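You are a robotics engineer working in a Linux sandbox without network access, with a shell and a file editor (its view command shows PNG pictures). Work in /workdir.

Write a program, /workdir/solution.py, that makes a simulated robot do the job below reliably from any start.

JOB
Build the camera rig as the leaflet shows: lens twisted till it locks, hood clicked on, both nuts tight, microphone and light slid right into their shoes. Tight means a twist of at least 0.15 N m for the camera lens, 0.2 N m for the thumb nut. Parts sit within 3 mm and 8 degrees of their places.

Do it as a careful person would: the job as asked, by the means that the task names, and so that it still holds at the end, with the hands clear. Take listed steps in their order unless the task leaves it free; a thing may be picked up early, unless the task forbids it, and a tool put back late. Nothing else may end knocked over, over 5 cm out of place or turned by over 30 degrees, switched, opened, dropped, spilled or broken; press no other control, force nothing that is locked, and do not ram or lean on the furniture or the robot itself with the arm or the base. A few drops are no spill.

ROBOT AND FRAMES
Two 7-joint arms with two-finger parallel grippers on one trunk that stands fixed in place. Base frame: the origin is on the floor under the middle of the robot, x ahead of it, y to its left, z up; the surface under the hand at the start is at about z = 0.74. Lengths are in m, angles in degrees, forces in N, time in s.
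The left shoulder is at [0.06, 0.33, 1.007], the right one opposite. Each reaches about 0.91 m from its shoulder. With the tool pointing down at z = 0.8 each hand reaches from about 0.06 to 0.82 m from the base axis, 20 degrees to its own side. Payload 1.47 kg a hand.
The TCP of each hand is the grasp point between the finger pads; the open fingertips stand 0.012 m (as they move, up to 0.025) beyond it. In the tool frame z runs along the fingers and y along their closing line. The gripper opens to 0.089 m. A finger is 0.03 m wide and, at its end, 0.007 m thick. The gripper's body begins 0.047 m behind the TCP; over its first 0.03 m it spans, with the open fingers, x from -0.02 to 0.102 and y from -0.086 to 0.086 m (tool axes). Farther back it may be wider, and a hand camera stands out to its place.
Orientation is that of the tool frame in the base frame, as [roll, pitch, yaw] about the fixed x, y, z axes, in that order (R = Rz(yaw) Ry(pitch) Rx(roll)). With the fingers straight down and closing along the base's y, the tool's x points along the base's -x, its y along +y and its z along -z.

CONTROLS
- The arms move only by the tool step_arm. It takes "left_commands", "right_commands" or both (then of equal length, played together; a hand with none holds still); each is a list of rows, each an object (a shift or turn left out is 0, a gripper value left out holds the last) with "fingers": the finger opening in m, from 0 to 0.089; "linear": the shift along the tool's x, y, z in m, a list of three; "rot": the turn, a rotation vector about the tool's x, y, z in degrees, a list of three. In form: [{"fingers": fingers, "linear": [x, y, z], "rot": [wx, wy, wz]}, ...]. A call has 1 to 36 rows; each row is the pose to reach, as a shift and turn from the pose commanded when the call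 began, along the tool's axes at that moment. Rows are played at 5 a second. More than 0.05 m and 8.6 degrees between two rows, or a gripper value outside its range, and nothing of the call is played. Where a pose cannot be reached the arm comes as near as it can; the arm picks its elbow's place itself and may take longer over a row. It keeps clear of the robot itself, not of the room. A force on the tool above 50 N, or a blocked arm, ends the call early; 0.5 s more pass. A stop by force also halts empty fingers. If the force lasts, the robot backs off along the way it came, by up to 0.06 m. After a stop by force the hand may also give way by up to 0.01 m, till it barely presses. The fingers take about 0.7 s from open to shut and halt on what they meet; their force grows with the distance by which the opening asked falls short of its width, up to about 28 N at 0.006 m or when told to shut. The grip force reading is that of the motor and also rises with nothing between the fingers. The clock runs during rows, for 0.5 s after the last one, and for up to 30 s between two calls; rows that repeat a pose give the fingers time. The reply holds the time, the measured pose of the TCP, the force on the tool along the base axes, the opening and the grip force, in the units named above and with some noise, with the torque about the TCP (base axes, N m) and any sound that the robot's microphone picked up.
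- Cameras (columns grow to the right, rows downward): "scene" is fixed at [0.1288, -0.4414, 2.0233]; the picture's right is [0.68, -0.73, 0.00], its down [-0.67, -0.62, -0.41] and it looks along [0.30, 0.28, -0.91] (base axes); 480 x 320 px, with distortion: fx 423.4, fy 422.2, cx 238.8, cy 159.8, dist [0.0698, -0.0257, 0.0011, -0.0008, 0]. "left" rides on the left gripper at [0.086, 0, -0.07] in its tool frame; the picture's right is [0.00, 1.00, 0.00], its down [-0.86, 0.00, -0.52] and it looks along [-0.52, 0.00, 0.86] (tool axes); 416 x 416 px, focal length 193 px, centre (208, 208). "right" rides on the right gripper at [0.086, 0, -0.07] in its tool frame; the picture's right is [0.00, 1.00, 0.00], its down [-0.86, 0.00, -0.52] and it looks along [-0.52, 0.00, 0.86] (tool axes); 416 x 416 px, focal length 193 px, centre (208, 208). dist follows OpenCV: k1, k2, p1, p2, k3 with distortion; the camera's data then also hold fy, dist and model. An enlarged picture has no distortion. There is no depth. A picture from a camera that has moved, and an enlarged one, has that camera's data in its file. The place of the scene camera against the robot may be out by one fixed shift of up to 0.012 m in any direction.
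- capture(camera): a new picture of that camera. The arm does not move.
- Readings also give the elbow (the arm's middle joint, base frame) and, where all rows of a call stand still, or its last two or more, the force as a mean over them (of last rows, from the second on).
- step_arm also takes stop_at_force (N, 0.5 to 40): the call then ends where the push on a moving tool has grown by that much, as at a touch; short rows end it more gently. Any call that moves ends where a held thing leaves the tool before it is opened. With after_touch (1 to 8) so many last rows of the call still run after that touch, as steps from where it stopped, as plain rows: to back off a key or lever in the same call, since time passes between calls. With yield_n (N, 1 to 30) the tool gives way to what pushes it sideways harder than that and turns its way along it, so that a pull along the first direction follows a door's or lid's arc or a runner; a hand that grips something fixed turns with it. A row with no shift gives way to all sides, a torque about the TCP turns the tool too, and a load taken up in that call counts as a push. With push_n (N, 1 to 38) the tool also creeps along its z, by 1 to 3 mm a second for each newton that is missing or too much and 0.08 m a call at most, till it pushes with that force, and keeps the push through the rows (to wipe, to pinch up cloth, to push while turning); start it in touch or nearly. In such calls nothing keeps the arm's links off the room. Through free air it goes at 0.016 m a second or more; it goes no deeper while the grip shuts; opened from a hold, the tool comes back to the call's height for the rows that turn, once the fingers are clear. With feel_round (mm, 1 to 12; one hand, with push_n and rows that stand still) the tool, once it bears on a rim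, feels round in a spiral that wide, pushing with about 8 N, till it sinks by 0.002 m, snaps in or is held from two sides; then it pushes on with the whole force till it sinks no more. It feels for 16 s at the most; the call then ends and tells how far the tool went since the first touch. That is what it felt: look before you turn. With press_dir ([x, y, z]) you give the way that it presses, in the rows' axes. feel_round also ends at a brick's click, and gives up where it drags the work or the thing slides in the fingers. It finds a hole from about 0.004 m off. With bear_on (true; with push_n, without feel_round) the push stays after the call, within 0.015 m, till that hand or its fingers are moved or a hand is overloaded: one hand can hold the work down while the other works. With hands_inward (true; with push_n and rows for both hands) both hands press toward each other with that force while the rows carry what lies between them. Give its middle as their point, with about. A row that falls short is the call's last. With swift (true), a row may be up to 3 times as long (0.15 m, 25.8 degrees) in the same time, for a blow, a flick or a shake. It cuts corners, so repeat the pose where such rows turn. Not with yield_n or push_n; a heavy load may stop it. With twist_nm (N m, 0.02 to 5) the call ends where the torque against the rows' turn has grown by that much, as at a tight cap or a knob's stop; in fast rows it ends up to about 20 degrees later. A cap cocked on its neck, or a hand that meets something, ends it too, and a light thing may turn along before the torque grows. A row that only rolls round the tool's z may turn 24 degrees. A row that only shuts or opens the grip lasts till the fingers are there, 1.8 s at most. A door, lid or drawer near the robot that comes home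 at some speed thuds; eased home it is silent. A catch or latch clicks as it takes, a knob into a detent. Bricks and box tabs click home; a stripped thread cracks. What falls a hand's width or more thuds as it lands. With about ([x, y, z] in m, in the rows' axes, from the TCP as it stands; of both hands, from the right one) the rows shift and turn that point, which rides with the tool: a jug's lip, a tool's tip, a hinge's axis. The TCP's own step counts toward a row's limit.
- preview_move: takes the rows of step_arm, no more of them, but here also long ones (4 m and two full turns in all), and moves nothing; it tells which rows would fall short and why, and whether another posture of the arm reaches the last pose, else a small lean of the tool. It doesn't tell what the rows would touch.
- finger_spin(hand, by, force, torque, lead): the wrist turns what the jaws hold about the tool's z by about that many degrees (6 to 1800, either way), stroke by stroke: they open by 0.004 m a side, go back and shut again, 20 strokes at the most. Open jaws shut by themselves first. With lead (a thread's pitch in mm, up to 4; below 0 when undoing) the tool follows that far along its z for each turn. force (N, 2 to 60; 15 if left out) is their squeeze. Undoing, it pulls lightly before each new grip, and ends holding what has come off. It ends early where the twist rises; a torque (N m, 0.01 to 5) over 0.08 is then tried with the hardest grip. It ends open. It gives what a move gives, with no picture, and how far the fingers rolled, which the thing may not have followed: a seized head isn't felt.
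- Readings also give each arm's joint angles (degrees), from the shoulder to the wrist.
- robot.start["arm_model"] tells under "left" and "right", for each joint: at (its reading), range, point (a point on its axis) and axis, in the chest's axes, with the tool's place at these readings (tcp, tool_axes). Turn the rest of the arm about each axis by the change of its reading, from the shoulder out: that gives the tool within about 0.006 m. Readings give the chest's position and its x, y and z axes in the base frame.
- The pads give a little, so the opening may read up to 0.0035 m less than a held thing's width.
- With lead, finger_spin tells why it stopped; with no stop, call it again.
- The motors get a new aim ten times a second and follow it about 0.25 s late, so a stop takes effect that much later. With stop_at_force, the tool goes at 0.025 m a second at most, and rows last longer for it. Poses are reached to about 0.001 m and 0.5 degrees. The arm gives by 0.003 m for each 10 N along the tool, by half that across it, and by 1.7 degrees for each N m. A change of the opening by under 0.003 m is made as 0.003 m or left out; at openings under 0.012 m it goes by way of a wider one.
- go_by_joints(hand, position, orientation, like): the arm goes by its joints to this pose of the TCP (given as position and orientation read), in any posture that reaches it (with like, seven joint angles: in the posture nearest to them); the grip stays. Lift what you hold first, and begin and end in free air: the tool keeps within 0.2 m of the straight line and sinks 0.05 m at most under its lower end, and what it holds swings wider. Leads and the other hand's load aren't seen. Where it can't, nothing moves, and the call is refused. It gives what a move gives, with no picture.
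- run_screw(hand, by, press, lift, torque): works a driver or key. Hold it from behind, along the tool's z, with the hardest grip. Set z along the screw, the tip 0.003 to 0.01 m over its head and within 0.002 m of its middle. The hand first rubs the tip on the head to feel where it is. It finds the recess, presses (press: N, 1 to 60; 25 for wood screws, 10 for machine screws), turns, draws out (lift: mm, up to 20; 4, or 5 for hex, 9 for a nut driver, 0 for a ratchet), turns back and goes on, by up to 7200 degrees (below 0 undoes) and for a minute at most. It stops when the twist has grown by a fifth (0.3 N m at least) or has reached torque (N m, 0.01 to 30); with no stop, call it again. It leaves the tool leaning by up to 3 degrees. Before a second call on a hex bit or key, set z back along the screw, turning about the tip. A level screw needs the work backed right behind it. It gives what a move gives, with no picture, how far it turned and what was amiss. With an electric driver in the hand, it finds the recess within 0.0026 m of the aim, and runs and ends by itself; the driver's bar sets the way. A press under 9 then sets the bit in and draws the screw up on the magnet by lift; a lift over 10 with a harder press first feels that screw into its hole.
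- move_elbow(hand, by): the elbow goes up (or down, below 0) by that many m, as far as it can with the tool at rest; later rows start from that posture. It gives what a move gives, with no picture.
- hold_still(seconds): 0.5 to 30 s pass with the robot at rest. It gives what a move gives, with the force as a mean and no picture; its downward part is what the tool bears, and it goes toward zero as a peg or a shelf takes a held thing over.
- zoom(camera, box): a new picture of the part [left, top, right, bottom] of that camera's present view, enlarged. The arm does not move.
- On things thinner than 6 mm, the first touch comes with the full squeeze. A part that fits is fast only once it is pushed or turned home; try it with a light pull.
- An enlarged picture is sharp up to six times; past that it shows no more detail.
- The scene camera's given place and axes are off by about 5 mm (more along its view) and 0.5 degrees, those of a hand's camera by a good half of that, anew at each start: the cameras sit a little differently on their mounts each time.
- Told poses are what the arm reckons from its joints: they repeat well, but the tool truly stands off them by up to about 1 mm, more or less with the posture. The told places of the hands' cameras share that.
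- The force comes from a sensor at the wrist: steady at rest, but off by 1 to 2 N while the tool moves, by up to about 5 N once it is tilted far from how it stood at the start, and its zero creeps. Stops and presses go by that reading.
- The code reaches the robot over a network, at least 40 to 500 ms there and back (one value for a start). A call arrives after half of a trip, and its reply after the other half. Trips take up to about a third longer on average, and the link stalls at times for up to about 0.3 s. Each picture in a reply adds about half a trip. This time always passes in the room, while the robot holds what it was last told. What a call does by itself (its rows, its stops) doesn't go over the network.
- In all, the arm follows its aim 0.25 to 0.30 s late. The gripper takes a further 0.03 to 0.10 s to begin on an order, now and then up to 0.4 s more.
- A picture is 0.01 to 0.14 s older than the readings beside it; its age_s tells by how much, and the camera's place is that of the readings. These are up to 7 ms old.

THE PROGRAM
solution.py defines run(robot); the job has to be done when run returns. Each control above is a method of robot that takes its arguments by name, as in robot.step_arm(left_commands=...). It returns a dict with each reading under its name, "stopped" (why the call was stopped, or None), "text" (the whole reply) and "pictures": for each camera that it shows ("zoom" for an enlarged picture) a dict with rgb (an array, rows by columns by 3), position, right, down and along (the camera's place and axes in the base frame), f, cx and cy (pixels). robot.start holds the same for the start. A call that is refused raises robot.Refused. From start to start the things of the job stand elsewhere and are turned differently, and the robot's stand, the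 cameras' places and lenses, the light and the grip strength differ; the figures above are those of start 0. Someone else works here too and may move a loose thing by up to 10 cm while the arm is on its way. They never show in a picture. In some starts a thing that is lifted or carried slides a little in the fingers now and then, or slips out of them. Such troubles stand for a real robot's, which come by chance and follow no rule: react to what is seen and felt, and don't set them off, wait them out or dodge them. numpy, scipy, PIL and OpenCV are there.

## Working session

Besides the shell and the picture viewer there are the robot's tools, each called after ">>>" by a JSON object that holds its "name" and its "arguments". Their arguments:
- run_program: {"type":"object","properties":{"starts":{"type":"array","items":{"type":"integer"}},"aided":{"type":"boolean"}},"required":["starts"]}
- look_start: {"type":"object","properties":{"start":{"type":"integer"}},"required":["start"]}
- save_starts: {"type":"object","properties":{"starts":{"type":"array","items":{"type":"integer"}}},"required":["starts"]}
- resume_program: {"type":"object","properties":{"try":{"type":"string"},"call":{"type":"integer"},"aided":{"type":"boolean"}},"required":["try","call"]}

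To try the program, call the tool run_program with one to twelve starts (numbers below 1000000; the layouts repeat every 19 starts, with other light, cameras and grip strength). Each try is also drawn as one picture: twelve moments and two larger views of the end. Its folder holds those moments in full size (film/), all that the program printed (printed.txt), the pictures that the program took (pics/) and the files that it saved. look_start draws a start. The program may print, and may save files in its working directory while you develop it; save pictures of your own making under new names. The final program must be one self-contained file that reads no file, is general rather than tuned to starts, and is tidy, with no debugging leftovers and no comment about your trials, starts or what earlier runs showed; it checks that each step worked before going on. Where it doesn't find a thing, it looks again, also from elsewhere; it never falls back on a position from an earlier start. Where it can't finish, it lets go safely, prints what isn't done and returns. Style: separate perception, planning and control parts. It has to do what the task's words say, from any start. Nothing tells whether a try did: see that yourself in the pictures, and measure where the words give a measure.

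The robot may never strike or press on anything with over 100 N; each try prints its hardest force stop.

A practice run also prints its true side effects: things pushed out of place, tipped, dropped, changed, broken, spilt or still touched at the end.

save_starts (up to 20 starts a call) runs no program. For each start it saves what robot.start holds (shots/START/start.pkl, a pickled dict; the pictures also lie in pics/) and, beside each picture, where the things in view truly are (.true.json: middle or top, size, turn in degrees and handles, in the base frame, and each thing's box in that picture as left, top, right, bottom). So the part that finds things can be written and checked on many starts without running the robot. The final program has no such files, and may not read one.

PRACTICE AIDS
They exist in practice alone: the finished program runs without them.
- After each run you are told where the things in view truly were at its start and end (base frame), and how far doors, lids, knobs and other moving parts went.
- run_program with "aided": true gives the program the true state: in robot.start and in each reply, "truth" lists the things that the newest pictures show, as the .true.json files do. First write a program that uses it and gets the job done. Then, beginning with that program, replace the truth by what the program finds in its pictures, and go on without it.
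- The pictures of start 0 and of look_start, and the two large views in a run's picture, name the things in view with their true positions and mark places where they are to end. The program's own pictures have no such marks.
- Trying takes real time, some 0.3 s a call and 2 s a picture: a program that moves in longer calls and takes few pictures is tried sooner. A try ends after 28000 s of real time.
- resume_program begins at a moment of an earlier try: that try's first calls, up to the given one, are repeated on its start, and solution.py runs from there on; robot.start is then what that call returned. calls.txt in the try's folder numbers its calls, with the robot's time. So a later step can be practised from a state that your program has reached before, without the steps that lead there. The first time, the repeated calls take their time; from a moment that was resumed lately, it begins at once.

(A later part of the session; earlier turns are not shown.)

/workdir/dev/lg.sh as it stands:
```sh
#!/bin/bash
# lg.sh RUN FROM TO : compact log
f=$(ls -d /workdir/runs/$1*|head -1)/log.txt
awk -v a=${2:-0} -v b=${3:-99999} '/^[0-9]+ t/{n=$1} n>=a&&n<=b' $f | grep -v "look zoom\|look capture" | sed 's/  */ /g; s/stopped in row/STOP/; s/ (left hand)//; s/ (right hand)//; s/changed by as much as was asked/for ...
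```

```bash
cd /workdir && cat src/45_plan.py
```

```text
# ======================================================================================
# Planning: clearances, grasps and ways
# ======================================================================================

GATE_Z = 1.0
WIDEST = 0.088
DOWN = pose(np.diag([-1.0, 1.0, -1.0]))


@functools.cache
def gripper_arrays(gap):
    spans = np.array([box[:3] for box in gripper_boxes(gap)]) * MM
    return spans.mean(2), np.ptp(spans, axis=2) / 2, np.array([box[3] for box in gripper_boxes(gap)]) * MM


def clearance(tool, gap, points, table=True):
    """How far the gripper keeps from the points and the table beyond its margins, up to 0.02."""
    middle, half, margin = gripper_arrays(round(gap, 3))
    p = (points - tool[:3, 3]) @ tool[:3, :3]
    p[:, 1] = np.abs(p[:, 1])
    p = p[(np.abs(p[:, 0] - 0.025) < 0.11) & (p[:, 1] < 0.12) & (np.abs(p[:, 2] + 0.135) < 0.185)]
    least = 0.02
    if len(p):
        least = (np.linalg.norm(np.maximum(np.abs(p[:, None] - middle) - half, 0), axis=2) - margin).min()
    if table:
        up = tool[2, :3] * (1, -np.sign(tool[2, 1]), 1)
        least = min(least, (tool[2, 3] + middle @ up - half @ np.abs(up) - 1.5 * margin - TABLE_Z).min())
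    return min(least, 0.02)


def gripper_cloud(tool, gap):
    """Points along the edges and over the faces of a gripper, with its margins."""
    middle, half, margin = gripper_arrays(round(gap, 3))
    points = []
    for m, h in zip(middle, half + margin[:, None]):
        grid = np.stack(np.meshgrid(*[np.linspace(-1, 1, int(a / 0.007) + 2) for a in h]), -1).reshape(-1, 3)
        points.append(m + h * grid[np.abs(grid).max(1) == 1])
    points = np.vstack(points)
    return apply(tool, np.vstack([points, points * (1, -1, 1)]))


def in_between(poses, stride=0.02, sweep=20):
    """The poses with more between them."""
    result = [poses[0]]
    for a, b in zip(poses, poses[1:]):
        n = int(max(np.array(difference(a, b)) / (stride, sweep))) + 1
        result += [blend(a, b, (k + 1) / n) for k in range(n)]
    return result


class Grasp:
    """A way to hold a thing: the tool's pose in the thing's frame, the width between the pads, a cost."""

    def __init__(self, tool, width, cost=0.0):
        self.tool, self.width, self.cost = tool, width, cost

    def opening(self, room):
        return min(self.width + room, WIDEST)


@functools.cache
def grasps_of(kind, pinches=None):
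    """The grasps that the pinches allow without the gripper touching the thing elsewhere."""
    found = []
    for pinch in pinches or kind.pinches:
        first = -EY if pinch.axis[2] else -EZ
        for angle, flip, lean, (rank, depth) in itertools.product(
                [a for a in pinch.angles if a >= 0 or not kind.round], SIDES, pinch.leans, enumerate(pinch.depths)):
            tool = (shift(*pinch.middle) @ turn(EX, lean) @ frame(flip * pinch.axis, turn(pinch.axis, angle)[:3, :3] @ first)
                    @ shift(z=depth - finger_tip(pinch.width)))
            if clearance(tool, min(pinch.width + 0.008, WIDEST), kind.cloud, False) > 0:
                found.append(Grasp(tool, pinch.width, pinch.cost + 0.5 * rank + abs(lean) / 8))
    return found


class Reach:
    """A checked way for a hand: poses from a gate in free air inward, and the posture at the gate."""

    def __init__(self, hand, poses, joints, gap):
        self.hand, self.poses, self.joints, self.gap = hand, poses, joints, gap
        self.grasp, self.twin = None, np.eye(4)


class Site:
    """Where a thing is to go.

    way lists its poses there, from outside in, as moves in its seat's frame. slants is the span of angles
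    that the tool may make with the seat's z.
    """

    def __init__(self, seat, way, exact=False, slants=(0, 180)):
        self.seat, self.way, self.exact, self.slants = seat, way, exact, slants

    def tools(self, grasp, twin):
        return [self.seat @ move @ twin @ grasp.tool for move in self.way]


def table_site(where, lean=np.eye(4)):
    up = inverse(where)[:3, 2]
    return Site(where, [shift(*up * height) @ lean for height in (0.04, 0.015, 0)])


def rig_site(thing):
    """A part's place on the rig, with the way in."""
    def along(axis, *distances):
        return [shift(*axis * d * MM) for d in distances]

    shoe = [shift(0, -0.0235, 0.03), shift(0, -0.0235, 0.005), shift(0, -0.0235, 0), np.eye(4)]
    ways = {"battery": along(EZ, 45, 13, 0), "camera": along(EY, 45, 13, 0),
            "lens": along(EZ, 28, 9, 0) + [turn(EZ, -40)], "hood": along(EZ, 28, 10, 0),
            "grip": along(EZ, 125, 99, 0), "bar": along(EZ, 50, 25, 0), "nut": along(EZ, 50, 36, 0),
            "microphone": shoe, "light": shoe, "filter": [shift(0, -0.003, 0.07), shift(0, -0.003, 0.047), np.eye(4)]}
    kind = thing.name.split()[-1]
    return Site(thing.goal(), ways[kind], True, {"nut": (0, 8), "hood": (20, 52)}.get(kind, (0, 180)))


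class Planner:
    """Finds grasps, ways and viewpoints that the arms can reach and that keep clear of all that is known."""

    PICK_ROOMS, RELEASE_ROOM = (0.018, 0.01), 0.009

    def __init__(self, world, start):
        self.world = world
        self.kin = {hand: Kinematics(start, hand.name) for hand in world.hands}
        self.homes, self.shunned, self.reserved = {}, [], np.zeros((0, 3))
        for hand in world.hands:
            home = shift(0.33, 0.42 * hand.side, 1.1) @ turn(EZ, 180) @ DOWN
            self.homes[hand] = Reach(hand, [home], self.kin[hand].best(home)[0], WIDEST)

    def obstacles(self, without=None):
        standing = [t for t in self.world.known() if t is not without and not isinstance(t.carrier, Hand)]
        return np.vstack([self.world.clutter] + [t.cloud() for t in standing])

    def links(self, hand, joints):
        """Points along the middle of an arm, from the shoulder to the wrist."""
        tool, places = self.kin[hand].forward(joints)
        places = np.vstack([places, apply(tool, (0, 0, -0.22))])
        return np.vstack([np.linspace(a, b, 6) for a, b in zip(places, places[1:])])

    def separation(self, hand, joints, gap, other_joints, other_gap):
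        """How far the two arms keep from each other in these postures, beyond their margins."""
        tools = self.kin[hand].forward(joints)[0], self.kin[hand.other].forward(other_joints)[0]
        links = self.links(hand, joints), self.links(hand.other, other_joints)
        least = cKDTree(links[0]).query(links[1])[0].min() - 0.15
        if np.linalg.norm(tools[0][:3, 3] - tools[1][:3, 3]) > 0.5:
            return least
        clouds = gripper_cloud(tools[0], gap), gripper_cloud(tools[1], other_gap)
        return min(least, clearance(tools[0], gap, clouds[1], False),
                   *(cKDTree(links[k]).query(clouds[1 - k][::4])[0].min() - 0.075 for k in (0, 1)))

    def ease(self, hand, tool):
        return self.kin[hand].best(tool)[1]

    def postures(self, hand, poses, last=None):
        """Postures along poses that end in the easiest one; None where the arm can't follow."""
        chain = [self.kin[hand].best(poses[-1], last, 3)[0]]
        for tool in in_between(poses, 0.05)[-2::-1]:
            if chain[0] is None:
                break
            joints = self.kin[hand].best(tool, chain[0], 40)[0]
            chain.insert(0, joints if joints is not None and Kinematics.leap(joints, chain[0]) < 45 else None)
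        return None if chain[0] is None else chain

    def gate(self, hand, tool):
        """A pose in free air over a pose, drawn toward the shoulder where that is far."""
        inward = unit((self.kin[hand].shoulder - tool[:3, 3]) * (1, 1, 0))
        gates = [moved(tool, pull * inward + max(GATE_Z - tool[2, 3], 0) * EZ) for pull in np.arange(0, 0.2, 0.04)]
        return min(enumerate(gates), key=lambda g: self.ease(hand, g[1]) + 0.7 * g[0])[1]

    def eased(self, hand):
        """A hand's pose a little higher, and turned so that its joints come back from their ends."""
        kin = self.kin[hand]
        tool = kin.forward(np.clip(hand.joints, *(kin.limits + (25, -25)).T))[0]
        return pose(tool[:3, :3], hand.pose[:3, 3] + 0.02 * EZ)

    def reach(self, hand, poses, gap, points):
        """Checks a way inward from the gate over its first pose."""
        poses = [self.gate(hand, poses[0])] + list(poses)
        if any(clearance(tool, gap, points) < 0 for tool in in_between(poses)):
            return None
        chain = self.postures(hand, poses)
        return chain and Reach(hand, poses, chain[0], gap)

    def swing_is_free(self, hand, start, end):
        """Whether an arm, with its load, can go between two postures by its joints.

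        A margin that is not kept where the arm stands now need only not shrink.
        """
        points, load = self.obstacles(), self.world.load(hand)
        tree = cKDTree(points)

        def room(joints):
            tool = self.kin[hand].forward(joints)[0]
            return np.array([clearance(tool, hand.gap, points) - 0.012, tree.query(self.links(hand, joints))[0].min() - 0.09,
                             self.separation(hand, joints, hand.gap, hand.other.joints, hand.other.gap),
                             tree.query(apply(tool @ load.local, load.kind.cloud[::7]))[0].min() - 0.025 if load else 1])

        least = np.minimum(room(hand.joints) - 0.001, 0)
        return all((room(joints) >= least).all() for joints in np.linspace(start, end, int(np.abs(end - start).max() / 10) + 3)[1:-1])

    def routes(self, reach):
        """Free ways by the joints to a reach's gate, the shortest first, each as a list of (pose, posture)."""
        hand, kin = reach.hand, self.kin[reach.hand]
        home, middle = self.homes[hand], (hand.joints + reach.joints) / 2
        halfway = kin.forward(middle)[0]
        stops = [(moved(halfway, (0.45 - halfway[0, 3], 0, 1.1 - halfway[2, 3])), middle), (home.poses[0], middle),
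                 (moved(home.poses[0], (0.1, -0.2 * hand.side, 0.05)), middle)]
        escapes = [(moved(hand.pose, (dx, dy * hand.side, dz)), hand.joints)
                   for dy, dz, dx in itertools.product((0.15, 0), (0, 0.14), (0, -0.08, 0.1))]
        for stages in [[]] + [[stop] for stop in stops + escapes] + [[e, (home.poses[0], home.joints)] for e in escapes]:
            route = [(tool, kin.best(tool, near, 3)[0]) for tool, near in stages] + [(reach.poses[0], reach.joints)]
            postures = [hand.joints] + [joints for _, joints in route]
            if all(b is not None and self.swing_is_free(hand, a, b) for a, b in zip(postures, postures[1:])):
                yield route

    def load_room(self, thing, where, tree):
        """How far a thing at a pose keeps from the table and from the points of a tree."""
        cloud = apply(where, thing.kind.cloud[::4])
        return min(tree.query(cloud, distance_upper_bound=0.05)[0].min(), cloud[:, 2].min() - TABLE_Z + 0.005)

    def low_ways(self, hand, target):
        """Straight ways that take a laden hand to a pose just over the things, turning it one way or the other."""
        load, points, start = self.world.load(hand), self.obstacles(), hand.aim
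        tree = cKDTree(points)

        def is_free(tool):
            from_ends = min(np.linalg.norm((tool - end)[:2, 3]) for end in (start, target))
            return (self.load_room(load, tool @ load.local, tree) > min(0.006 + 0.6 * from_ends, 0.025)
                    and clearance(tool, hand.gap, points) > min(0.4 * from_ends - 0.001, 0.012))

        for detour in (0, 180) if difference(start, target)[1] > 100 else (0,):
            for lifts in sorted(itertools.product(np.arange(0, 0.15, 0.02), repeat=2), key=sum):
                a, b = raised(start, lifts[0]), raised(target, lifts[1])
                middle = blend(a, b, 0.5)
                way = [a, turn_about(middle[:3, 3], EZ, detour) @ middle, b, target]
                if all(map(is_free, in_between(way, 0.012, 6)[1:])):
                    yield way
                    break

    # ---- taking and placing

    def rate(self, hand, tools, gap, points):
        """The cost of standing at some poses: awkward postures, little room, a tilted tool, failures there."""
        if max(tool[2, 2] for tool in tools) > -0.05:
            return np.inf
        room = 0.02
        for tool in tools:
            room = min(room, clearance(tool, gap, points))
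            if room < 0:
                return np.inf
        failures = sum(h is hand and np.all(np.less(difference(bad, tool), (0.02, 20)))
                       for h, bad in self.shunned for tool in (tools[0], tools[-1]))
        return (max(self.ease(hand, tool) for tool in tools) + max(1 - room / 0.006, 0)
                + 1.5 * (1 + tools[-1][2, 2]) + failures)

    def pick_costs(self, thing, where, hand, grasp, points):
        """The ways to take a thing with a grasp, as (cost, tool pose, opening), the best first."""
        options = []
        for tool in np.array(thing.kind.alike(where)) @ grasp.tool:
            for rank, room in enumerate(self.PICK_ROOMS):
                cost = self.rate(hand, [tool], grasp.opening(room), points) + rank
                if cost < np.inf:
                    options.append((cost + grasp.cost, tool, grasp.opening(room)))
                    break
        return sorted(options, key=lambda o: o[0])

    def pick_reach(self, hand, grasp, options, points, onward):
        """A way to one of the picks; those are liked from which the hand turns little to its onward pose."""
        for _, tool, gap in sorted(options, key=lambda o: o[0] + difference(o[1], onward)[1] / 90)[:4]:
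            reach = self.reach(hand, [tool @ shift(z=-0.085), tool], gap, points)
            if reach and self.reach(hand, [raised(tool, 0.09), raised(tool, 0.002)], grasp.opening(0.003), points):
                reach.grasp = grasp
                return reach
        return None

    def still_fits(self, reach, tool):
        """Whether a planned pick can be shifted to the pose that a closer look calls for."""
        distance, angle = difference(reach.poses[-1], tool)
        return (distance < 0.02 and angle < 20 and self.ease(reach.hand, tool) < np.inf
                and min(clearance(tool @ shift(z=-back), reach.gap, self.obstacles()) for back in (0, 0.02)) > -0.002)

    def place_costs(self, thing, site, hand, grasp, points):
        """The ways to bring a thing to a site with a grasp, as (cost, twin), the best first."""
        options = []
        for twin in thing.kind.twins:
            tools = site.tools(grasp, twin)
            if site.slants[0] <= angle_between(tools[-1][:3, 2], -site.seat[:3, 2]) <= site.slants[1]:
                options.append((self.rate(hand, tools[:0:-1], grasp.opening(self.RELEASE_ROOM), points), twin))
        return sorted((o for o in options if o[0] < np.inf), key=lambda o: o[0])

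    def place_reach(self, site, hand, grasp, options, points, coming=None):
        """A way to one of the placings; those are liked to which the hand turns little from a pose it comes from."""
< truncated lines 295-331 >
...s a thing from the other."""
        left, right = (grasps[hand].tool for hand in self.world.hands)
        centring = inverse(frame(right[:3, 2] - left[:3, 2], left[:3, 2] + right[:3, 2], (left + right)[:3, 3] / 2))
        tree, options = cKDTree(points), []
        for lean, swing, x, z in itertools.product((0, 25, 50, -25), (0, 25, -25), (0.42, 0.48), (0.84, 0.88, 0.94, 1.03)):
            where = shift(x, 0, z) @ turn(EZ, swing) @ turn(EY, -lean) @ frame(EY, -EZ) @ centring
            if self.load_room(thing, where, tree) > 0.03 and all(
                    clearance(where @ g.tool, g.opening(0.014), points) > 0.015 for g in grasps.values()):
                options.append((sum(self.ease(hand, where @ g.tool) for hand, g in grasps.items()) + 15 * z, where))
        for _, where in sorted(options, key=lambda o: o[0])[:5]:
            reaches = [self.reach(hand, [where @ g.tool @ shift(z=-0.12), where @ g.tool], g.opening(0.014), points)
                       for hand, g in grasps.items()]
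            if all(reaches):
                a, b = reaches
                a.grasp, b.grasp = grasps.values()
                ends = [self.postures(reach.hand, reach.poses)[-1] for reach in reaches]
                if self.separation(a.hand, ends[0], a.gap, ends[1], b.gap) > 0:
                    return reaches
        return None

    def relayed(self, thing, holds, site):
        """A pick, a meeting of the hands and a placing by the second hand."""
        points = self.obstacles(thing)
        near = points[np.linalg.norm(points - site.seat[:3, 3], axis=1) < 0.4]
        places = [(hand, grasp, self.place_costs(thing, site, hand, grasp, near))
                  for hand in self.world.hands for grasp in grasps_of(thing.kind)]
        pairs = [(first[0] + second[2][0][0] + second[1].cost, first, second) for first in holds[:30] for second in places
                 if second[2] and second[0] is not first[1]
                 and 70 < angle_between(first[2].tool[:3, 2], second[1].tool[:3, 2]) < 150]
        barred = set()
        for _, (_, giver, given, picks), (taker, taken, options) in sorted(pairs, key=lambda p: p[0])[:300]:
            if barred & {(giver, given), (taken, taker)}:
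                continue
            clouds = [gripper_cloud(given.tool @ shift(z=-back), given.opening(0.014)) for back in (0, 0.02)]
            if min(clearance(taken.tool @ shift(z=-back), taken.opening(0.014), np.vstack(clouds), False)
                   for back in (0, 0.02)) < 0.002:
                continue
            place = self.place_reach(site, taker, taken, options, points)
            meeting = place and self.meeting(thing, {giver: given, taker: taken}, points)
            pick = meeting and picks and self.pick_reach(giver, given, picks, points, meeting[0].poses[-1])
            if pick or meeting and not picks:
                return pick, meeting, place
            if meeting or not place:
                barred.add((giver, given) if meeting else (taken, taker))
        return None

    def transfer(self, thing, site, where=None):
        """How to bring a thing to a site: a pick, a meeting and a placing; the first two may be None."""
        holds = self.holds(thing, where)
        return self.direct(thing, holds, site) or self.relayed(thing, holds, site)

    def regrasp(self, thing):
        """A way to take a part that has entered its host, with a grasp that can finish the joint."""
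        points = self.obstacles(thing)
        options = [(cost + grasp.cost, hand, grasp, twin) for hand in self.world.hands for grasp in grasps_of(thing.kind)
                   for cost, twin in self.place_costs(thing, rig_site(thing), hand, grasp, points)]
        for _, hand, grasp, twin in sorted(options, key=lambda o: o[0])[:20]:
            tool = thing.pose @ twin @ grasp.tool
            reach = self.reach(hand, [tool @ shift(z=-0.085), tool], grasp.opening(self.RELEASE_ROOM), points)
            if reach:
                reach.grasp, reach.twin = grasp, twin
                return reach
        return None

    # ---- making room

    def blockers(self, thing, site):
        """The loose parts that keep a thing from being brought to a site; the way that they bar is reserved."""
        others = [t for t in self.world.loose() if t.host and t is not thing and not t.kind.holder]
        for other in others:
            other.found = False
        pick, meeting, place = self.transfer(thing, site) or (None, None, None)
        for other in others:
            other.found = True
        tools = [(tool, reach.gap) for reach in (pick, *(meeting or ()), place) if reach for tool in in_between(reach.poses)]
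        self.reserved = np.vstack([self.reserved] + [gripper_cloud(*tool)[::9] for tool in tools])
        return [other for other in others if any(clearance(*tool, other.cloud(), False) < 0.002 for tool in tools)]

    def base_site(self):
        """Where the base should stand, lens side toward the robot and both posts in easy reach; None if it does."""
        base, nuts = self.world.base, [self.world.things[side + " nut"] for side in ("left", "right")]
        facing = base.pose if base.pose[0, 1] > 0 else base.pose @ turn(EZ, 180)
        taken = cKDTree(self.obstacles(base))
        for step in sorted(itertools.product(np.arange(0, -0.09, -0.01), np.arange(-8, 9) * 0.01), key=np.linalg.norm):
            where = moved(facing, (*step, 0))
            if (not any(step) or self.load_room(base, where, taken) > 0.005) and all(
                    any(self.ease(hand, raised(where @ nut.seat @ twin @ DOWN, 0.11)) < 0.5
                        for hand in self.world.hands for twin in nut.kind.twins) for nut in nuts):
                facing = where
                break
        return None if np.allclose(facing, base.pose) else table_site(facing)

    def front_zone(self, length=0.135):
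        """Points in front of the base where the lens and the hood need room."""
        grid = np.mgrid[-0.045:0.046:0.01, -length:-0.05:0.01].reshape(2, -1).T
        return apply(self.world.base.pose, np.column_stack([grid, 0 * grid[:, 0]]))

    def in_the_way(self):
        """The loose parts that stand where the lens and the hood need room."""
        zone = cKDTree(self.front_zone()[:, :2])
        return [thing for thing in self.world.loose()
                if thing.name not in ("base", "lens") and zone.query(thing.cloud()[:, :2])[0].min() < 0.006]

    def hemmed_in(self):
        """The loose parts that could not be taken to their places once the parts before them are on the rig."""
        parts = {thing: thing.local for thing in self.world.loose() if thing.host}
        hemmed = []
        for thing in parts:
            if not (thing.kind.holder or self.transfer(thing, rig_site(thing)) or self.stopover(thing, rig_site(thing))):
                hemmed.append(thing)
            thing.put(thing.goal(), thing.host)
        for thing, where in parts.items():
            thing.put(where)
        return hemmed

    def spots(self, thing):
        """Free places on the table to stand a thing, the handiest first; failing those, where it was taken."""
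        base, bare = self.world.base, self.world.bare
        reserved = self.reserved[self.reserved[:, 2] < TABLE_Z + np.ptp(thing.kind.cloud[:, 2]) + 0.01]
        taken = cKDTree(np.vstack([self.obstacles(thing), self.front_zone(), reserved])[:, :2])
        radius = np.linalg.norm((thing.kind.cloud - thing.kind.middle)[:, :2], axis=1).max()
        places = bare[::11]
        places = places[places[:, 0] < base.pose[0, 3] + 0.05]
        room = np.minimum(taken.query(places)[0] - radius, 0.05)
        rim = radius * np.array([(np.cos(a), np.sin(a)) for a in np.linspace(0, 2 * np.pi, 8, endpoint=False)])
        good = (room > 0.012) & (cKDTree(bare).query(places[:, None] + rim)[0].max(1) < 0.003)
        if thing.carrier is None and thing.pose[2, 2] > 0.9:
            good &= np.linalg.norm(places - thing.middle()[:2], axis=1) > 0.04
        costs = np.linalg.norm(places - (0.45, base.pose[1, 3] / 2), axis=1) - 6 * room
        if not self.world.things["hood"].done:
            costs += 0.3 * (cKDTree(self.front_zone(0.3)[:, :2]).query(places)[0] < radius + 0.02)
        chosen = []
        for place in places[good][np.argsort(costs[good])]:
            if all(np.linalg.norm(place - c) > 0.05 for c in chosen):
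                chosen.append(place)
        return chosen[:8] if chosen or not thing.carrier else [thing.last_seen[:2]]

    def stopover(self, thing, onward=None):
        """A site on the table for a thing and the plan to get it there; from there it can go onward."""
        holds, kind, spots = self.holds(thing), thing.kind, self.spots(thing)
        for (way, count), (rest, lean) in itertools.product(((self.direct, 32), (self.relayed, 8)), kind.stands(thing.pose)):
            yaws = [0] if kind.round and abs((rest @ lean)[2, 2]) > 0.99 else [-90, 90, 0, 180]
            sites = [table_site(flat_pose(*spot, yaw) @ shift(*-apply(rest, kind.middle)[:2]) @ rest, lean)
                     for spot in spots for yaw in yaws]
            plans = ((site, plan) for site in sites[:count] if (plan := way(thing, holds, site)))
            for site, plan in itertools.islice(plans, 12):
                if not onward or self.transfer(thing, onward, site.seat):
                    return site, plan
        return None

    # ---- looking and steadying

    def stations(self, hand, near=None):
        """Viewpoints over a hand's half of the table, or round a point."""
        if near is None:
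            rows = ((0.42, 22), (0.57, 22), (0.72, 26))
            places = [(x, y, tilt) for k, y in enumerate((0.17, -0.02) if hand.side > 0 else (-0.40, -0.21))
                      for x, tilt in rows[::1 - 2 * k]]
        else:
            places = [(min(near[0] + dx, 0.74), near[1] + dy, 26) for dx, dy in
                      ((-0.13, 0.11), (0.05, 0.11), (-0.04, 0), (0.05, -0.11), (-0.13, -0.11))
                      if self.world.load(hand.other) or (near[1] + dy > -0.05) == (hand.side > 0)]
        for x, y, tilt in places:
            tool = turn(EY, -tilt) @ turn(EZ, 180) @ DOWN
            tool = moved(tool, (max(x, 0.36), y, 1.1) - apply(tool, hand.mount[:3, 3]))
            joints = self.kin[hand].best(tool, hand.joints, 0.3)[0]
            if joints is not None:
                yield Reach(hand, [tool], joints, WIDEST)

    def calibration_tour(self, hand):
        """Viewpoints over the base with the hand turned and tilted in different ways."""
        point = apply(self.world.base.pose, (0, 0, 0.02))
        outward = unit((point - self.kin[hand].shoulder) * (1, 1, 0))
        heading = np.degrees(np.arctan2(outward[1], outward[0]))
        for yaw, tilt in ((180, 42), (100, 25), (20, 15), (-20, 0), (-100, 25)):
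            for more in (0, 10, 20):
                tool = turn(np.cross(outward, EZ), tilt + more) @ turn(EZ, heading + yaw * hand.side) @ DOWN
                camera = tool @ hand.mount
                distance = (GATE_Z - 0.005 + camera[2, 3] - point[2]) / -camera[2, 2]
                tool = moved(tool, point - apply(camera @ turn(EX, 10), (0, 0, distance)))
                tool = raised(tool, GATE_Z - tool[2, 3])
                joints = self.kin[hand].best(tool, hand.joints, 0.3)[0]
                if joints is not None and tool[0, 3] < point[0] + 0.1:
                    yield Reach(hand, [tool], joints, WIDEST)
                    break

    def insight(self, thing, tool, eye):
        """How much a view from an eye tells of a held thing's sliding and swinging, as a matrix."""
        at = tool @ thing.local
        points, across = thing.shape.outline(apply(inverse(at), eye))
        points, across = apply(thing.local, points), across @ thing.local[:3, :3].T
        covers = [(t.shape, t.pose) for t in self.world.known() if t.fitted]
        for shape, where in covers + [(gripper_shape(round(thing.carrier.gap, 3)), tool)]:
            shown = ~shape.hides(apply(inverse(where) @ tool, points), apply(inverse(where), eye), MM)
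            points, across = points[shown], across[shown]
        slopes = np.column_stack([across[:, ::2], np.cross(points, across)[:, 1] / 0.03])
        return slopes.T @ slopes

    def keeps_apart(self, reach, busy):
        """Whether a reach keeps clear of the other arm, where that is and at its busy poses."""
        hand, other = reach.hand, reach.hand.other
        working = [self.kin[other].best(tool, other.joints, 40)[0] for tool in busy]
        return all(self.separation(hand, joints, reach.gap, others, other.gap) > 0
                   for joints in self.postures(hand, reach.poses)[::-2] for others in [other.joints] + working if others is not None)

    def lookout(self, hand, thing, busy):
        """A viewpoint that adds most to what the other hand's camera sees of its load, at its first busy pose."""
        target, points, options = apply(busy[0] @ thing.local, thing.kind.middle), self.obstacles(), []
        own = self.insight(thing, busy[0], (busy[0] @ hand.other.mount)[:3, 3]) + np.eye(3)
        for heading, dip in itertools.product(range(0, 360, 30), (25, 45)):
            way = (turn(EZ, heading) @ turn(EY, dip))[:3, 0]
            if way[0] > -0.5 and way[1] * hand.side < 0.5:
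                gain = np.log(np.linalg.det(own + self.insight(thing, busy[0], target - 0.3 * way)))
                for roll, distance in itertools.product(range(0, 360, 45), (0.27, 0.35)):
                    camera = frame(-EZ, way, target - distance * way) @ turn(EZ, roll) @ turn(EX, -20)
                    tool = camera @ inverse(hand.mount)
                    if tool[2, 2] < -0.2:
                        options.append((0.6 * self.ease(hand, tool) - gain + 5 * distance, tool))
        for cost, tool in sorted(options, key=lambda o: o[0])[:40]:
            reach = cost < np.inf and clearance(tool, WIDEST, points) > 0.019 and self.reach(hand, [tool], WIDEST, points)
            if reach and self.keeps_apart(reach, busy) and next(self.routes(reach), None):
                return reach
        return None

    def steadying(self, hand, thing, pinches, busy):
        """A grasp that holds a fitted thing still and keeps clear of the other hand at its busy poses."""
        points, other = self.obstacles(), hand.other
        points = np.vstack([points] + [gripper_cloud(tool, other.gap + self.RELEASE_ROOM) for tool in busy])
        options = [(self.rate(hand, [thing.pose @ g.tool], g.opening(0.012), points) + g.cost, g)
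                   for g in grasps_of(thing.kind, pinches)]
        for cost, grasp in sorted(options, key=lambda o: o[0])[:20]:
            tool, gap = thing.pose @ grasp.tool, grasp.opening(0.012)
            reach = cost < np.inf and self.reach(hand, [tool @ shift(z=-0.085), tool], gap, points)
            if reach and self.keeps_apart(reach, busy):
                reach.grasp = grasp
                return reach
        return None
```

```bash
cd /workdir && cat src/70_handle.py
```

```text
# ======================================================================================
# Control: looking for things, taking them and carrying them
# ======================================================================================

class Handler:
    """Moves the hands about and brings things from where they lie to where they are wanted."""

    def __init__(self, robot):
        self.world = World()
        self.arms = Arms(robot, self.world.hands)
        self.eyes = Eyes(robot, self.world)
        self.planner = Planner(self.world, robot.start)
        self.last_reach = None

    # ---- moving about

    def rise(self, hand):
        """Lifts a hand from where it is into free air, as far as its posture lets it."""
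        if hand.pose[2, 3] < GATE_Z - 0.01:
            clear = raised(hand.aim, np.clip(0.86 - hand.aim[2, 3], 0.01, 0.09))
            self.arms.follow(hand, [clear, self.planner.gate(hand, clear)], stride=0.02)
            if hand.pose[2, 3] < GATE_Z - 0.1:
                clear = self.planner.eased(hand)
                self.arms.follow(hand, [clear, self.planner.gate(hand, clear)], stride=0.02)
            self.check_load(hand)

    def back_off(self, hand, distance=0.06):
        self.arms.glide(hand, [hand.aim @ shift(z=-distance)], stride=0.012)

    def withdraw(self, hand):
        """Opens an unladen hand a little and draws it back from whatever it is at."""
        self.arms.set_fingers(hand, min(hand.gap + 0.01, WIDEST))
        self.back_off(hand)

    def travel(self, reach):
        """Takes a hand to the gate of a reach, by way of its home or a middle posture where need be."""
        hand = reach.hand
        self.rise(hand)
        if np.abs(hand.joints - reach.joints).max() < 8 and difference(hand.aim, reach.poses[0])[0] < MM:
            return
        for route in self.planner.routes(reach):
            try:
                for tool, joints in route:
                    self.arms.swing(hand, tool, joints)
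            except Refusal:
                continue
            return self.check_load(hand)
        raise Trouble(f"there is no free way for the {hand.name} arm")

    def park(self, hand):
        self.travel(self.planner.homes[hand])

    def make_room(self, hand):
        """Sends the other hand home; where this one is in its way, it goes home first."""
        try:
            self.park(hand.other)
        except Trouble:
            self.park(hand)
            self.park(hand.other)

    def enter(self, reach, count, alone=True):
        """Takes a hand to the gate of a reach and on through so many of its poses."""
        hand, self.last_reach = reach.hand, reach
        if alone:
            self.make_room(hand)
        self.travel(reach)
        self.arms.glide(hand, reach.poses[:count + 1], stride=0.02, fingers=None if self.world.load(hand) else reach.gap)

    def carry(self, reach, inward):
        """Takes a laden hand to the first of some poses: low over the things if it can, else by the reach's gate."""
        hand, self.last_reach = reach.hand, reach
        self.make_room(hand)
        ways = self.planner.low_ways(hand, inward[0])
        way = next((way for way in ways if self.arms.can_follow(hand, way + inward[1:])), None)
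        if not way:
            self.travel(reach)
        self.arms.glide(hand, way or inward[:1], stride=0.02)
        self.check_load(hand)

    def check_load(self, hand):
        thing = self.world.load(hand)
        if thing and hand.gap < 0.5 * thing.width:
            thing.lose()
            raise Trouble(f"the {thing.name} slipped out of the fingers")

    # ---- looking for things

    def scan(self, near=None):
        """Views of the table from above by the free hands: all of it, or enlarged ones of the part near a point."""
        views = []
        area = None if near is None else (*near[:2], TABLE_Z + 0.03) + 0.15 * np.vstack([np.eye(3)[:2], -np.eye(3)[:2]])
        for hand in self.world.hands:
            for reach in self.planner.stations(hand, near) if not self.world.load(hand) else ():
                self.make_room(hand)
                self.travel(reach)
                if hand.gap < WIDEST - 0.005:
                    self.arms.set_fingers(hand, WIDEST)
                views.append(self.eyes.look(hand, area))
        return views

    def calibrate(self):
        base, views = self.world.base, []
        for hand in self.world.hands[::-1]:
            self.make_room(hand)
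            for reach in self.planner.calibration_tour(hand):
                self.travel(reach)
                views.append(self.eyes.look(hand, base.cloud()))
        return self.eyes.calibrate(views)

    def survey(self):
        """Finds all the parts and the room round them, and measures the hands' cameras on the base."""
        world = self.world
        for _ in range(3):
            views = self.scan()
            self.eyes.search(Chart(views), [world.base], 0.15, 1)
            if world.base.known and self.calibrate():
                break
            world.base.lose()
        else:
            raise Trouble("the base was not found")
        chart = Chart(views)
        self.eyes.search(chart, world.lost(), 0.2, 1)
        for thing in world.lost():
            with contextlib.suppress(Trouble):
                self.find(thing)
        world.clutter, world.bare = chart.room(world.known())

    def find(self, thing):
        """Looks for a lost thing near its last place, then all over the table."""
        for near, least in ((thing.last_seen, 0.33), (None, 0.3), (thing.last_seen, 0.2)):
            if not thing.known:
                views = self.scan(near)
                self.eyes.review(views)
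                self.eyes.search(Chart(views, self.world.known()), self.world.lost(), least)
        if not thing.known:
            raise Trouble(f"the {thing.name} was not found")

    # ---- taking and passing

    def grip(self, thing, hand, grasp):
        """Shuts the fingers on a thing and checks that it is between them."""
        self.arms.set_fingers(hand, 0)
        if abs(hand.gap - grasp.width) > min(0.005, 0.6 * grasp.width):
            self.arms.set_fingers(hand, grasp.opening(0.016))
            self.back_off(hand)
            raise Trouble(f"the fingers did not close on the {thing.name} as expected")

    def close_in(self, hand, tool):
        """The last stretch to a grasp; it ends at a touch."""
        self.arms.touch(hand, tool, 6, 0.005)
        if difference(hand.pose, tool)[0] > 0.004:
            self.back_off(hand, 0.05)
            raise Trouble("a finger touched something on its way in")

    def take_hold(self, thing, reach):
        """Grips a loose thing, measuring it twice on the way."""
        hand, planned = reach.hand, thing.pose
        self.enter(reach, 1)
        for back in (0.04, 0):
            if not self.eyes.locate([self.eyes.look(hand, thing.surroundings())], thing):
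                thing.lose()
                raise Trouble(f"the {thing.name} is not where it was")
            tool = thing.pose @ inverse(planned) @ reach.poses[-1]
            if not self.planner.still_fits(reach, tool):
                raise Trouble(f"the {thing.name} lies otherwise than planned")
            if back:
                self.arms.glide(hand, [tool @ shift(z=-0.085), tool @ shift(z=-back)], stride=0.01)
        self.close_in(hand, tool)
        self.grip(thing, hand, reach.grasp)
        if thing.shape is thing.kind.with_holder:
            self.world.clutter = np.vstack([self.world.clutter, thing.cloud()[thing.cloud()[:, 2] < TABLE_Z + 0.02]])
        thing.take(hand, tool @ inverse(reach.grasp.tool))

    def pick(self, thing, reach):
        self.take_hold(thing, reach)
        self.arms.glide(reach.hand, [raised(reach.hand.aim, 0.03)], stride=0.008)
        self.check_load(reach.hand)

    def inspect_held(self, thing, needed=True):
        """Measures how a thing lies in its hand."""
        hand = thing.carrier
        if not self.eyes.locate_held([self.eyes.look(hand, thing.surroundings())], thing) and needed:
            raise Trouble(f"the {thing.name} does not show in the fingers")

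    def hand_over(self, thing, give, take):
        giver, taker = give.hand, take.hand
        self.carry(give, give.poses[-1:])
        self.inspect_held(thing)
        self.enter(take, 1, alone=False)
        views = [self.eyes.look(hand, thing.surroundings()) for hand in (taker, giver)]
        seen = self.eyes.locate_held(views, thing)
        tool = thing.pose @ take.grasp.tool
        if not seen or clearance(tool, take.gap, gripper_cloud(giver.pose, giver.gap), False) < -0.002:
            raise Trouble(f"the {thing.name} does not lie right for the other hand")
        self.arms.glide(taker, [tool @ shift(z=-0.1), tool @ shift(z=-0.045)], stride=0.012)
        self.close_in(taker, tool)
        self.grip(thing, taker, take.grasp)
        self.arms.set_fingers(giver, give.gap)
        thing.take(taker, tool @ inverse(take.grasp.tool))
        self.back_off(giver, 0.12)

    def bring(self, thing, site, plan=None):
        """Gets a thing into a hand that can take it to a site; gives that hand's reach."""
        for _ in range(6):
            if not thing.carrier and not plan:
                thing.ground()
            plan = plan or self.planner.transfer(thing, site)
            if not plan:
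                self.clear_way(thing, site)
                continue
            (pick, meeting, place), plan = plan, None
            if pick:
                self.pick(thing, pick)
            if meeting:
                self.hand_over(thing, *meeting)
            self.inspect_held(thing, site.exact)
            if np.all(np.less(difference(inverse(thing.local), place.grasp.tool), (0.008, 12))):
                return place
        raise Trouble(f"there is no way to bring the {thing.name} to its place")

    # ---- setting down

    def let_go(self, thing, hand, host=None):
        self.arms.set_fingers(hand, min(thing.width + self.planner.RELEASE_ROOM, WIDEST))
        thing.put(thing.goal() if host else thing.pose, host)
        self.back_off(hand)

    def leave_at(self, thing, hand, where):
        """Lets go of a thing on the table and checks that it stays."""
        self.let_go(thing, hand)
        thing.put(where)
        if not self.eyes.locate([self.eyes.look(hand, thing.surroundings())], thing):
            thing.lose()
            raise Trouble(f"the {thing.name} did not stay where it was set down")

    def set_down(self, thing, site, plan=None):
        """Stands a thing on the table, lowering it till the table bears it.

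        Where the arm can't make up for the thing's swinging in the fingers, the table rights it.
        """
        place = self.bring(thing, site, plan)
        hand = place.hand
        tools = site.tools(Grasp(inverse(thing.local), thing.width), place.twin)
        if not self.planner.postures(hand, tools):
            tools = place.poses[1:]
        self.carry(place, tools)
        weight = max(-hand.force[2], 0)
        for _ in range(3):
            self.arms.touch(hand, raised(tools[-1], -0.006), weight + 3)
            self.check_load(hand)
            if hand.pose[2, 3] < tools[-1][2, 3] + 0.004:
                break
        self.leave_at(thing, hand, site.seat @ place.twin)

    def slide_to(self, thing, site):
        """Slides a loose thing a short way over the table."""
        plan = self.planner.direct(thing, self.planner.holds(thing), site)
        if not plan:
            raise Trouble(f"the {thing.name} can't be taken where it is")
        self.take_hold(thing, plan[0])
        hand, free = thing.carrier, thing.carrier.force
        self.arms.touch(hand, moved(hand.aim, (site.seat - thing.pose)[:3, 3] * (1.1, 1.1, 0)), 20, 0.002)
        self.arms.relax(hand, free)
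        self.leave_at(thing, hand, thing.pose)

    def put_down(self, thing):
        """Lowers a held thing onto free table in the attitude that it has, and lets go."""
        hand = thing.carrier
        self.rise(hand)
        for spot in self.planner.spots(thing)[:1]:
            self.arms.glide(hand, [moved(hand.aim, (*spot - thing.middle()[:2], 0))])
        self.arms.touch(hand, raised(hand.aim, TABLE_Z - 0.005 - thing.cloud()[:, 2].min()), 6, 0.005)
        self.let_go(thing, hand)
        thing.lose()

    def clear_way(self, thing, site):
        """Sets aside what keeps a thing from a site, or else the thing itself, so as to take it another way."""
        blockers = self.planner.blockers(thing, site)
        if not blockers or thing.carrier:
            self.set_aside(thing, None if blockers else site)
        for blocker in blockers:
            self.set_aside(blocker)

    def set_aside(self, thing, onward=None):
        """Moves a thing to a free spot, as upright as may be; best to one from which it can go on to a site."""
        found = onward and self.planner.stopover(thing, onward) or self.planner.stopover(thing)
        if not found:
            raise Trouble(f"there is no place to set the {thing.name} down")
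        self.set_down(thing, *found)
```

```bash
cd /workdir && sed -n 290,335p src/45_plan.py; W=200 dev/lg.sh 047_start60 | tail -70
```

```text
                options.append((self.rate(hand, tools[:0:-1], grasp.opening(self.RELEASE_ROOM), points), twin))
        return sorted((o for o in options if o[0] < np.inf), key=lambda o: o[0])

    def place_reach(self, site, hand, grasp, options, points, coming=None):
        """A way to one of the placings; those are liked to which the hand turns little from a pose it comes from."""
        gap = grasp.opening(self.RELEASE_ROOM)
        if coming is not None:
            options = sorted(options, key=lambda o: o[0] + difference(site.tools(grasp, o[1])[0], coming)[1] / 90)
        for _, twin in options[:4]:
            tools = site.tools(grasp, twin)
            reach = self.reach(hand, tools, gap, points)
            if reach and self.reach(hand, [tools[-1] @ shift(z=-0.06), tools[-1]], gap, points):
                reach.grasp, reach.twin = grasp, twin
                return reach
        return None

    def holds(self, thing, where=None):
        """The hands and grasps that a thing is or can be held with, as (cost, hand, grasp, pick options)."""
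        if where is None and isinstance(thing.carrier, Hand):
            return [(0.0, thing.carrier, Grasp(inverse(thing.local), thing.carrier.gap), None)]
        where = thing.pose if where is None else where
        points = np.vstack([self.obstacles(thing), apply(where, thing.kind.shape_at(where).cloud)])
        points = points[np.linalg.norm(points - where[:3, 3], axis=1) < 0.35]
        rated = [(hand, grasp, self.pick_costs(thing, where, hand, grasp, points))
                 for hand in self.world.hands for grasp in grasps_of(thing.kind)]
        return sorted(((o[0][0], hand, grasp, o) for hand, grasp, o in rated if o), key=lambda h: h[0])

    def direct(self, thing, holds, site):
        """A pick (None if it is held) and a placing by one hand."""
        points = self.obstacles(thing)
        near = points[np.linalg.norm(points - site.seat[:3, 3], axis=1) < 0.4]
        rated = [(cost, hand, grasp, picks, self.place_costs(thing, site, hand, grasp, near))
                 for cost, hand, grasp, picks in holds]
        for _, hand, grasp, picks, places in sorted((r for r in rated if r[4]), key=lambda r: r[0] + r[4][0][0])[:25]:
            place = self.place_reach(site, hand, grasp, places, points, None if picks else hand.pose)
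            pick = place and picks and self.pick_reach(hand, grasp, picks, points, place.poses[1])
            if pick or place and not picks:
                return pick, None, place
        return None

    def meeting(self, thing, grasps, points):
        """Reaches for both hands, with their grasps, to a place in the air where one takes a thing from the other."""
        left, right = (grasps[hand].tool for hand in self.world.hands)
        centring = inverse(frame(right[:3, 2] - left[:3, 2], left[:3, 2] + right[:3, 2], (left + right)[:3, 3] / 2))
        tree, options = cKDTree(points), []
        for lean, swing, x, z in itertools.product((0, 25, 50, -25), (0, 25, -25), (0.42, 0.48), (0.84, 0.88, 0.94, 1.03)):
616 t1479 enter>travel>swing go_by_joints l [ 608.4 -72.4 1052.3] F[-0.9 0.5 -1.5] g33.9 
617 t1481 enter>gl>glide l [ 608.3 -71.9 1052.4] F[-1.05 0.58 -1.43] g88.0 
 locate_rig base moved 2.6 mm 0.3 deg [0.76] err[-0.5 0.8 1. ] 
 locate_held light moved 0.4 mm 1.1 deg [0.61, 0.64] err[0.7 1.3 1.1] TILT 0 true 3 
620 t1489 cpu6.8 lined_up>gl>glide r [ 591.7 -152.8 898.1] F[-0.1 0.9 -1. ] g70.1 
621 t1491 slide_in>lined_up>touch {'saf': 4} r [ 591.7 -152. 873.7] F[-0.1 0.9 -0.8] g70.1 
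 locate_rig base moved 0.6 mm 0.5 deg [0.76] err[-0.7 0.6 1.3] 
 locate_held light moved 1.6 mm 1.1 deg [0.66] err[-0.4 0.7 0.1] 
624 t1499 cpu6.3 slide_in>lined_up>settle r [ 591.4 -152.1 874.4] F[-0.2 0.9 -0.8] g70.1 
625 t1500 slide_in>lined_up>settle r [ 591.7 -152.2 873.5] F[ 0. 0.8 -0.8] g70.1 
626 t1501 slide_in>lined_up>settle r [ 591.5 -152. 874.3] F[-0.1 0.9 -0.8] g70.1 
627 t1502 work>slide_in>settle r [ 591.9 -152.4 873.6] F[-0.1 0.6 -1. ] g70.1 
628 t1503 work>slide_in>settle r [ 592. -152.4 873.8] F[-0.1 0.7 -0.8] g70.1 
629 t1504 work>slide_in>settle r [ 592.6 -151.4 872.9] F[ 0. 0.9 -0.9] g70.1 
630 t1506 work>slide_in>touch {'saf': 2} r [ 592.9 -151.7 870.3] F[ 0.1 1.3 -0.2] g70.1 STOP 4: force 
631 t1508 work>slide_in>nudge r [ 593.1 -151.8 870.2] F[-0.22 0.83 1.48] g70.1 
632 t1511 work>slide_in>touch {'saf': 5} r [ 615.8 -151.3 870.3] F[0.4 0.8 0.1] g70.1 STOP 14: force 
633 t1513 slide_in>shove>nudge r [ 615.9 -151.3 870.3] F[-2.03 1.52 0.1 ] g70.1 
634 t1514 slide_in>shove>nudge r [ 616.2 -151.4 870.3] F[-5.18 1.04 0.8 ] g70.1 
635 t1516 slide_in>relax>nudge r [ 616.3 -151.4 870.3] F[-0.99 1.47 -0.9 ] g70.1 
636 t1517 slide_in>let_go>set_fingers r [ 616.6 -151.5 870.4] F[-0.29 0.89 -0.43] g79.4 
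637 t1519 back_off>gl>glide r [ 559.3 -153. 887.9] F[-0.1 0.7 -0.3] g79.7 
 locate_rig base moved 0.3 mm 0.1 deg [0.69] err[-0.6 0.8 1.3] 
 locate_seated light moved 1.0 mm 0.5 deg [0.65] err[ 0.1 1.2 -0.5] [0.11 0.95 0.47]
STATE 13 call 639
 plan filter [('right', 'tilt 2', 'tcp', array([ 0. , 0. , 70.97]), 'gap 21'), ('right', 'tilt 0', 'tcp', array([ 0. , 0. , 70.97]), 'gap 12')] False
640 t1529 cpu6.9 park>travel>swing go_by_joints l [ 329. 419.7 1099.9] F[-0.8 0.6 -1.6] g88.0 
641 t1532 enter>travel>rise r [ 558.9 -152.7 1000.5] F[ 0. 0.8 -0.3] g79.7 
642 t1535 enter>travel>swing go_by_joints r [ 672.3 -345.5 1000.2] F[-0.2 0.9 -0.3] g79.7 
643 t1538 enter>gl>glide r [ 671.5 -345.4 900.1] F[ 0.1 0.7 -0.4] g20.8 
 locate filter moved 0.2 mm 1.1 deg [0.79] err[ 0.7 0.1 -0.2] 
645 t1540 take_hold>gl>glide r [ 668.1 -344.3 855.1] F[ 0.1 0.7 -0.3] g20.8 
 locate filter moved 0.2 mm 0.9 deg [0.96] err[ 0.1 0.3 -0.1] 
647 t1543 take_hold>close_in>touch {'saf': 6} r [ 666.8 -343.9 814.9] F[ 0.1 0.7 -0.2] g20.8 
648 t1544 take_hold>grip>set_fingers r [ 666.8 -343.9 815. ] F[ 0.08 0.75 -0.24] g3.2 
649 t1546 pick>gl>glide r [ 667. -343.9 845.4] F[ 0. 0.7 -0.6] g3.2 
 locate_held filter moved 0.7 mm 0.3 deg [0.9] err[0.9 0.9 0.5] 
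 low way [845, 845, 969, 1094, 994] turn 24
 preview every row is in reach
652 t1549 carry>gl>glide r [ 652.2 -284. 923.1] F[ 0.1 0.9 -0.6] g3.2 
DROP filter [ 652.54 -284.4 882.62] in base [181.3 16.66 141.92]
653 t1550 carry>gl>drop r [ 652.3 -283.7 922.8] F[ 0.02 0.79 -0.53] g16.6 ['heard: thud']
## filter: it slipped
654 t1552 work>recover>rise r [ 652. -282.9 1000.3] F[ 0.1 0.9 -0.6] g16.6 
655 t1555 scan>travel>swing go_by_joints r [ 475.9 -173.6 999.3] F[-0.2 0.8 -0.5] g16.6 
656 t1556 find>scan>set_fingers r [ 476.2 -173.6 999.4] F[-0.04 0.83 -0.43] g87.7 
658 t1559 scan>travel>swing go_by_joints r [ 656.3 -173.7 999.6] F[ 0. 0.7 -0.5] g87.7 
660 t1561 scan>travel>swing go_by_joints r [ 567.2 -283.3 999.8] F[-0.1 0.9 -0.2] g87.7 
662 t1563 scan>travel>swing go_by_joints r [ 656. -392.7 1000.5] F[ 0. 0.8 -0.3] g87.7 
664 t1566 scan>travel>swing go_by_joints r [ 475.9 -394.2 999.7] F[ 0. 1. -0.3] g87.7 
 review battery 27 0.96[0.2 0.6 0.5]; light 1046 0.81[-0.6 0.7 1.1]
 truly filter [([0.674, -0.274, 0.752], -120.0, 90), ([0.674, -0.274, 0.752], -120.0, 90)]
 find filter 0.50 (array([ 648.21, -259.39, 743.07]), 60, np.float64(0.0))
 find filter 0.70 (array([ 648.92, -258.3 , 751.29]), 60, np.float64(-0.0))
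 find filter 0.01 (array([ 631.52, -153.33, 897.45]), -92, np.float64(1.0))
 plan filter None None
## filter: there is no place to set the filter down
 plan filter None None
## filter: there is no place to set the filter down
 plan filter None None
## filter: there is no place to set the filter down
 plan filter None None
## filter: there is no place to set the filter down
 plan filter None None
## filter: there is no place to set the filter down
 plan filter None None
## filter: there is no place to set the filter down
## GAVE UP giving up on the filter
666 t1593 cpu25.1 park>travel>swing go_by_joints r [ 330.2 -419.9 1100.3] F[ 0.3 0.9 -0.2] g87.7 
## real 1943 cpu 278
```

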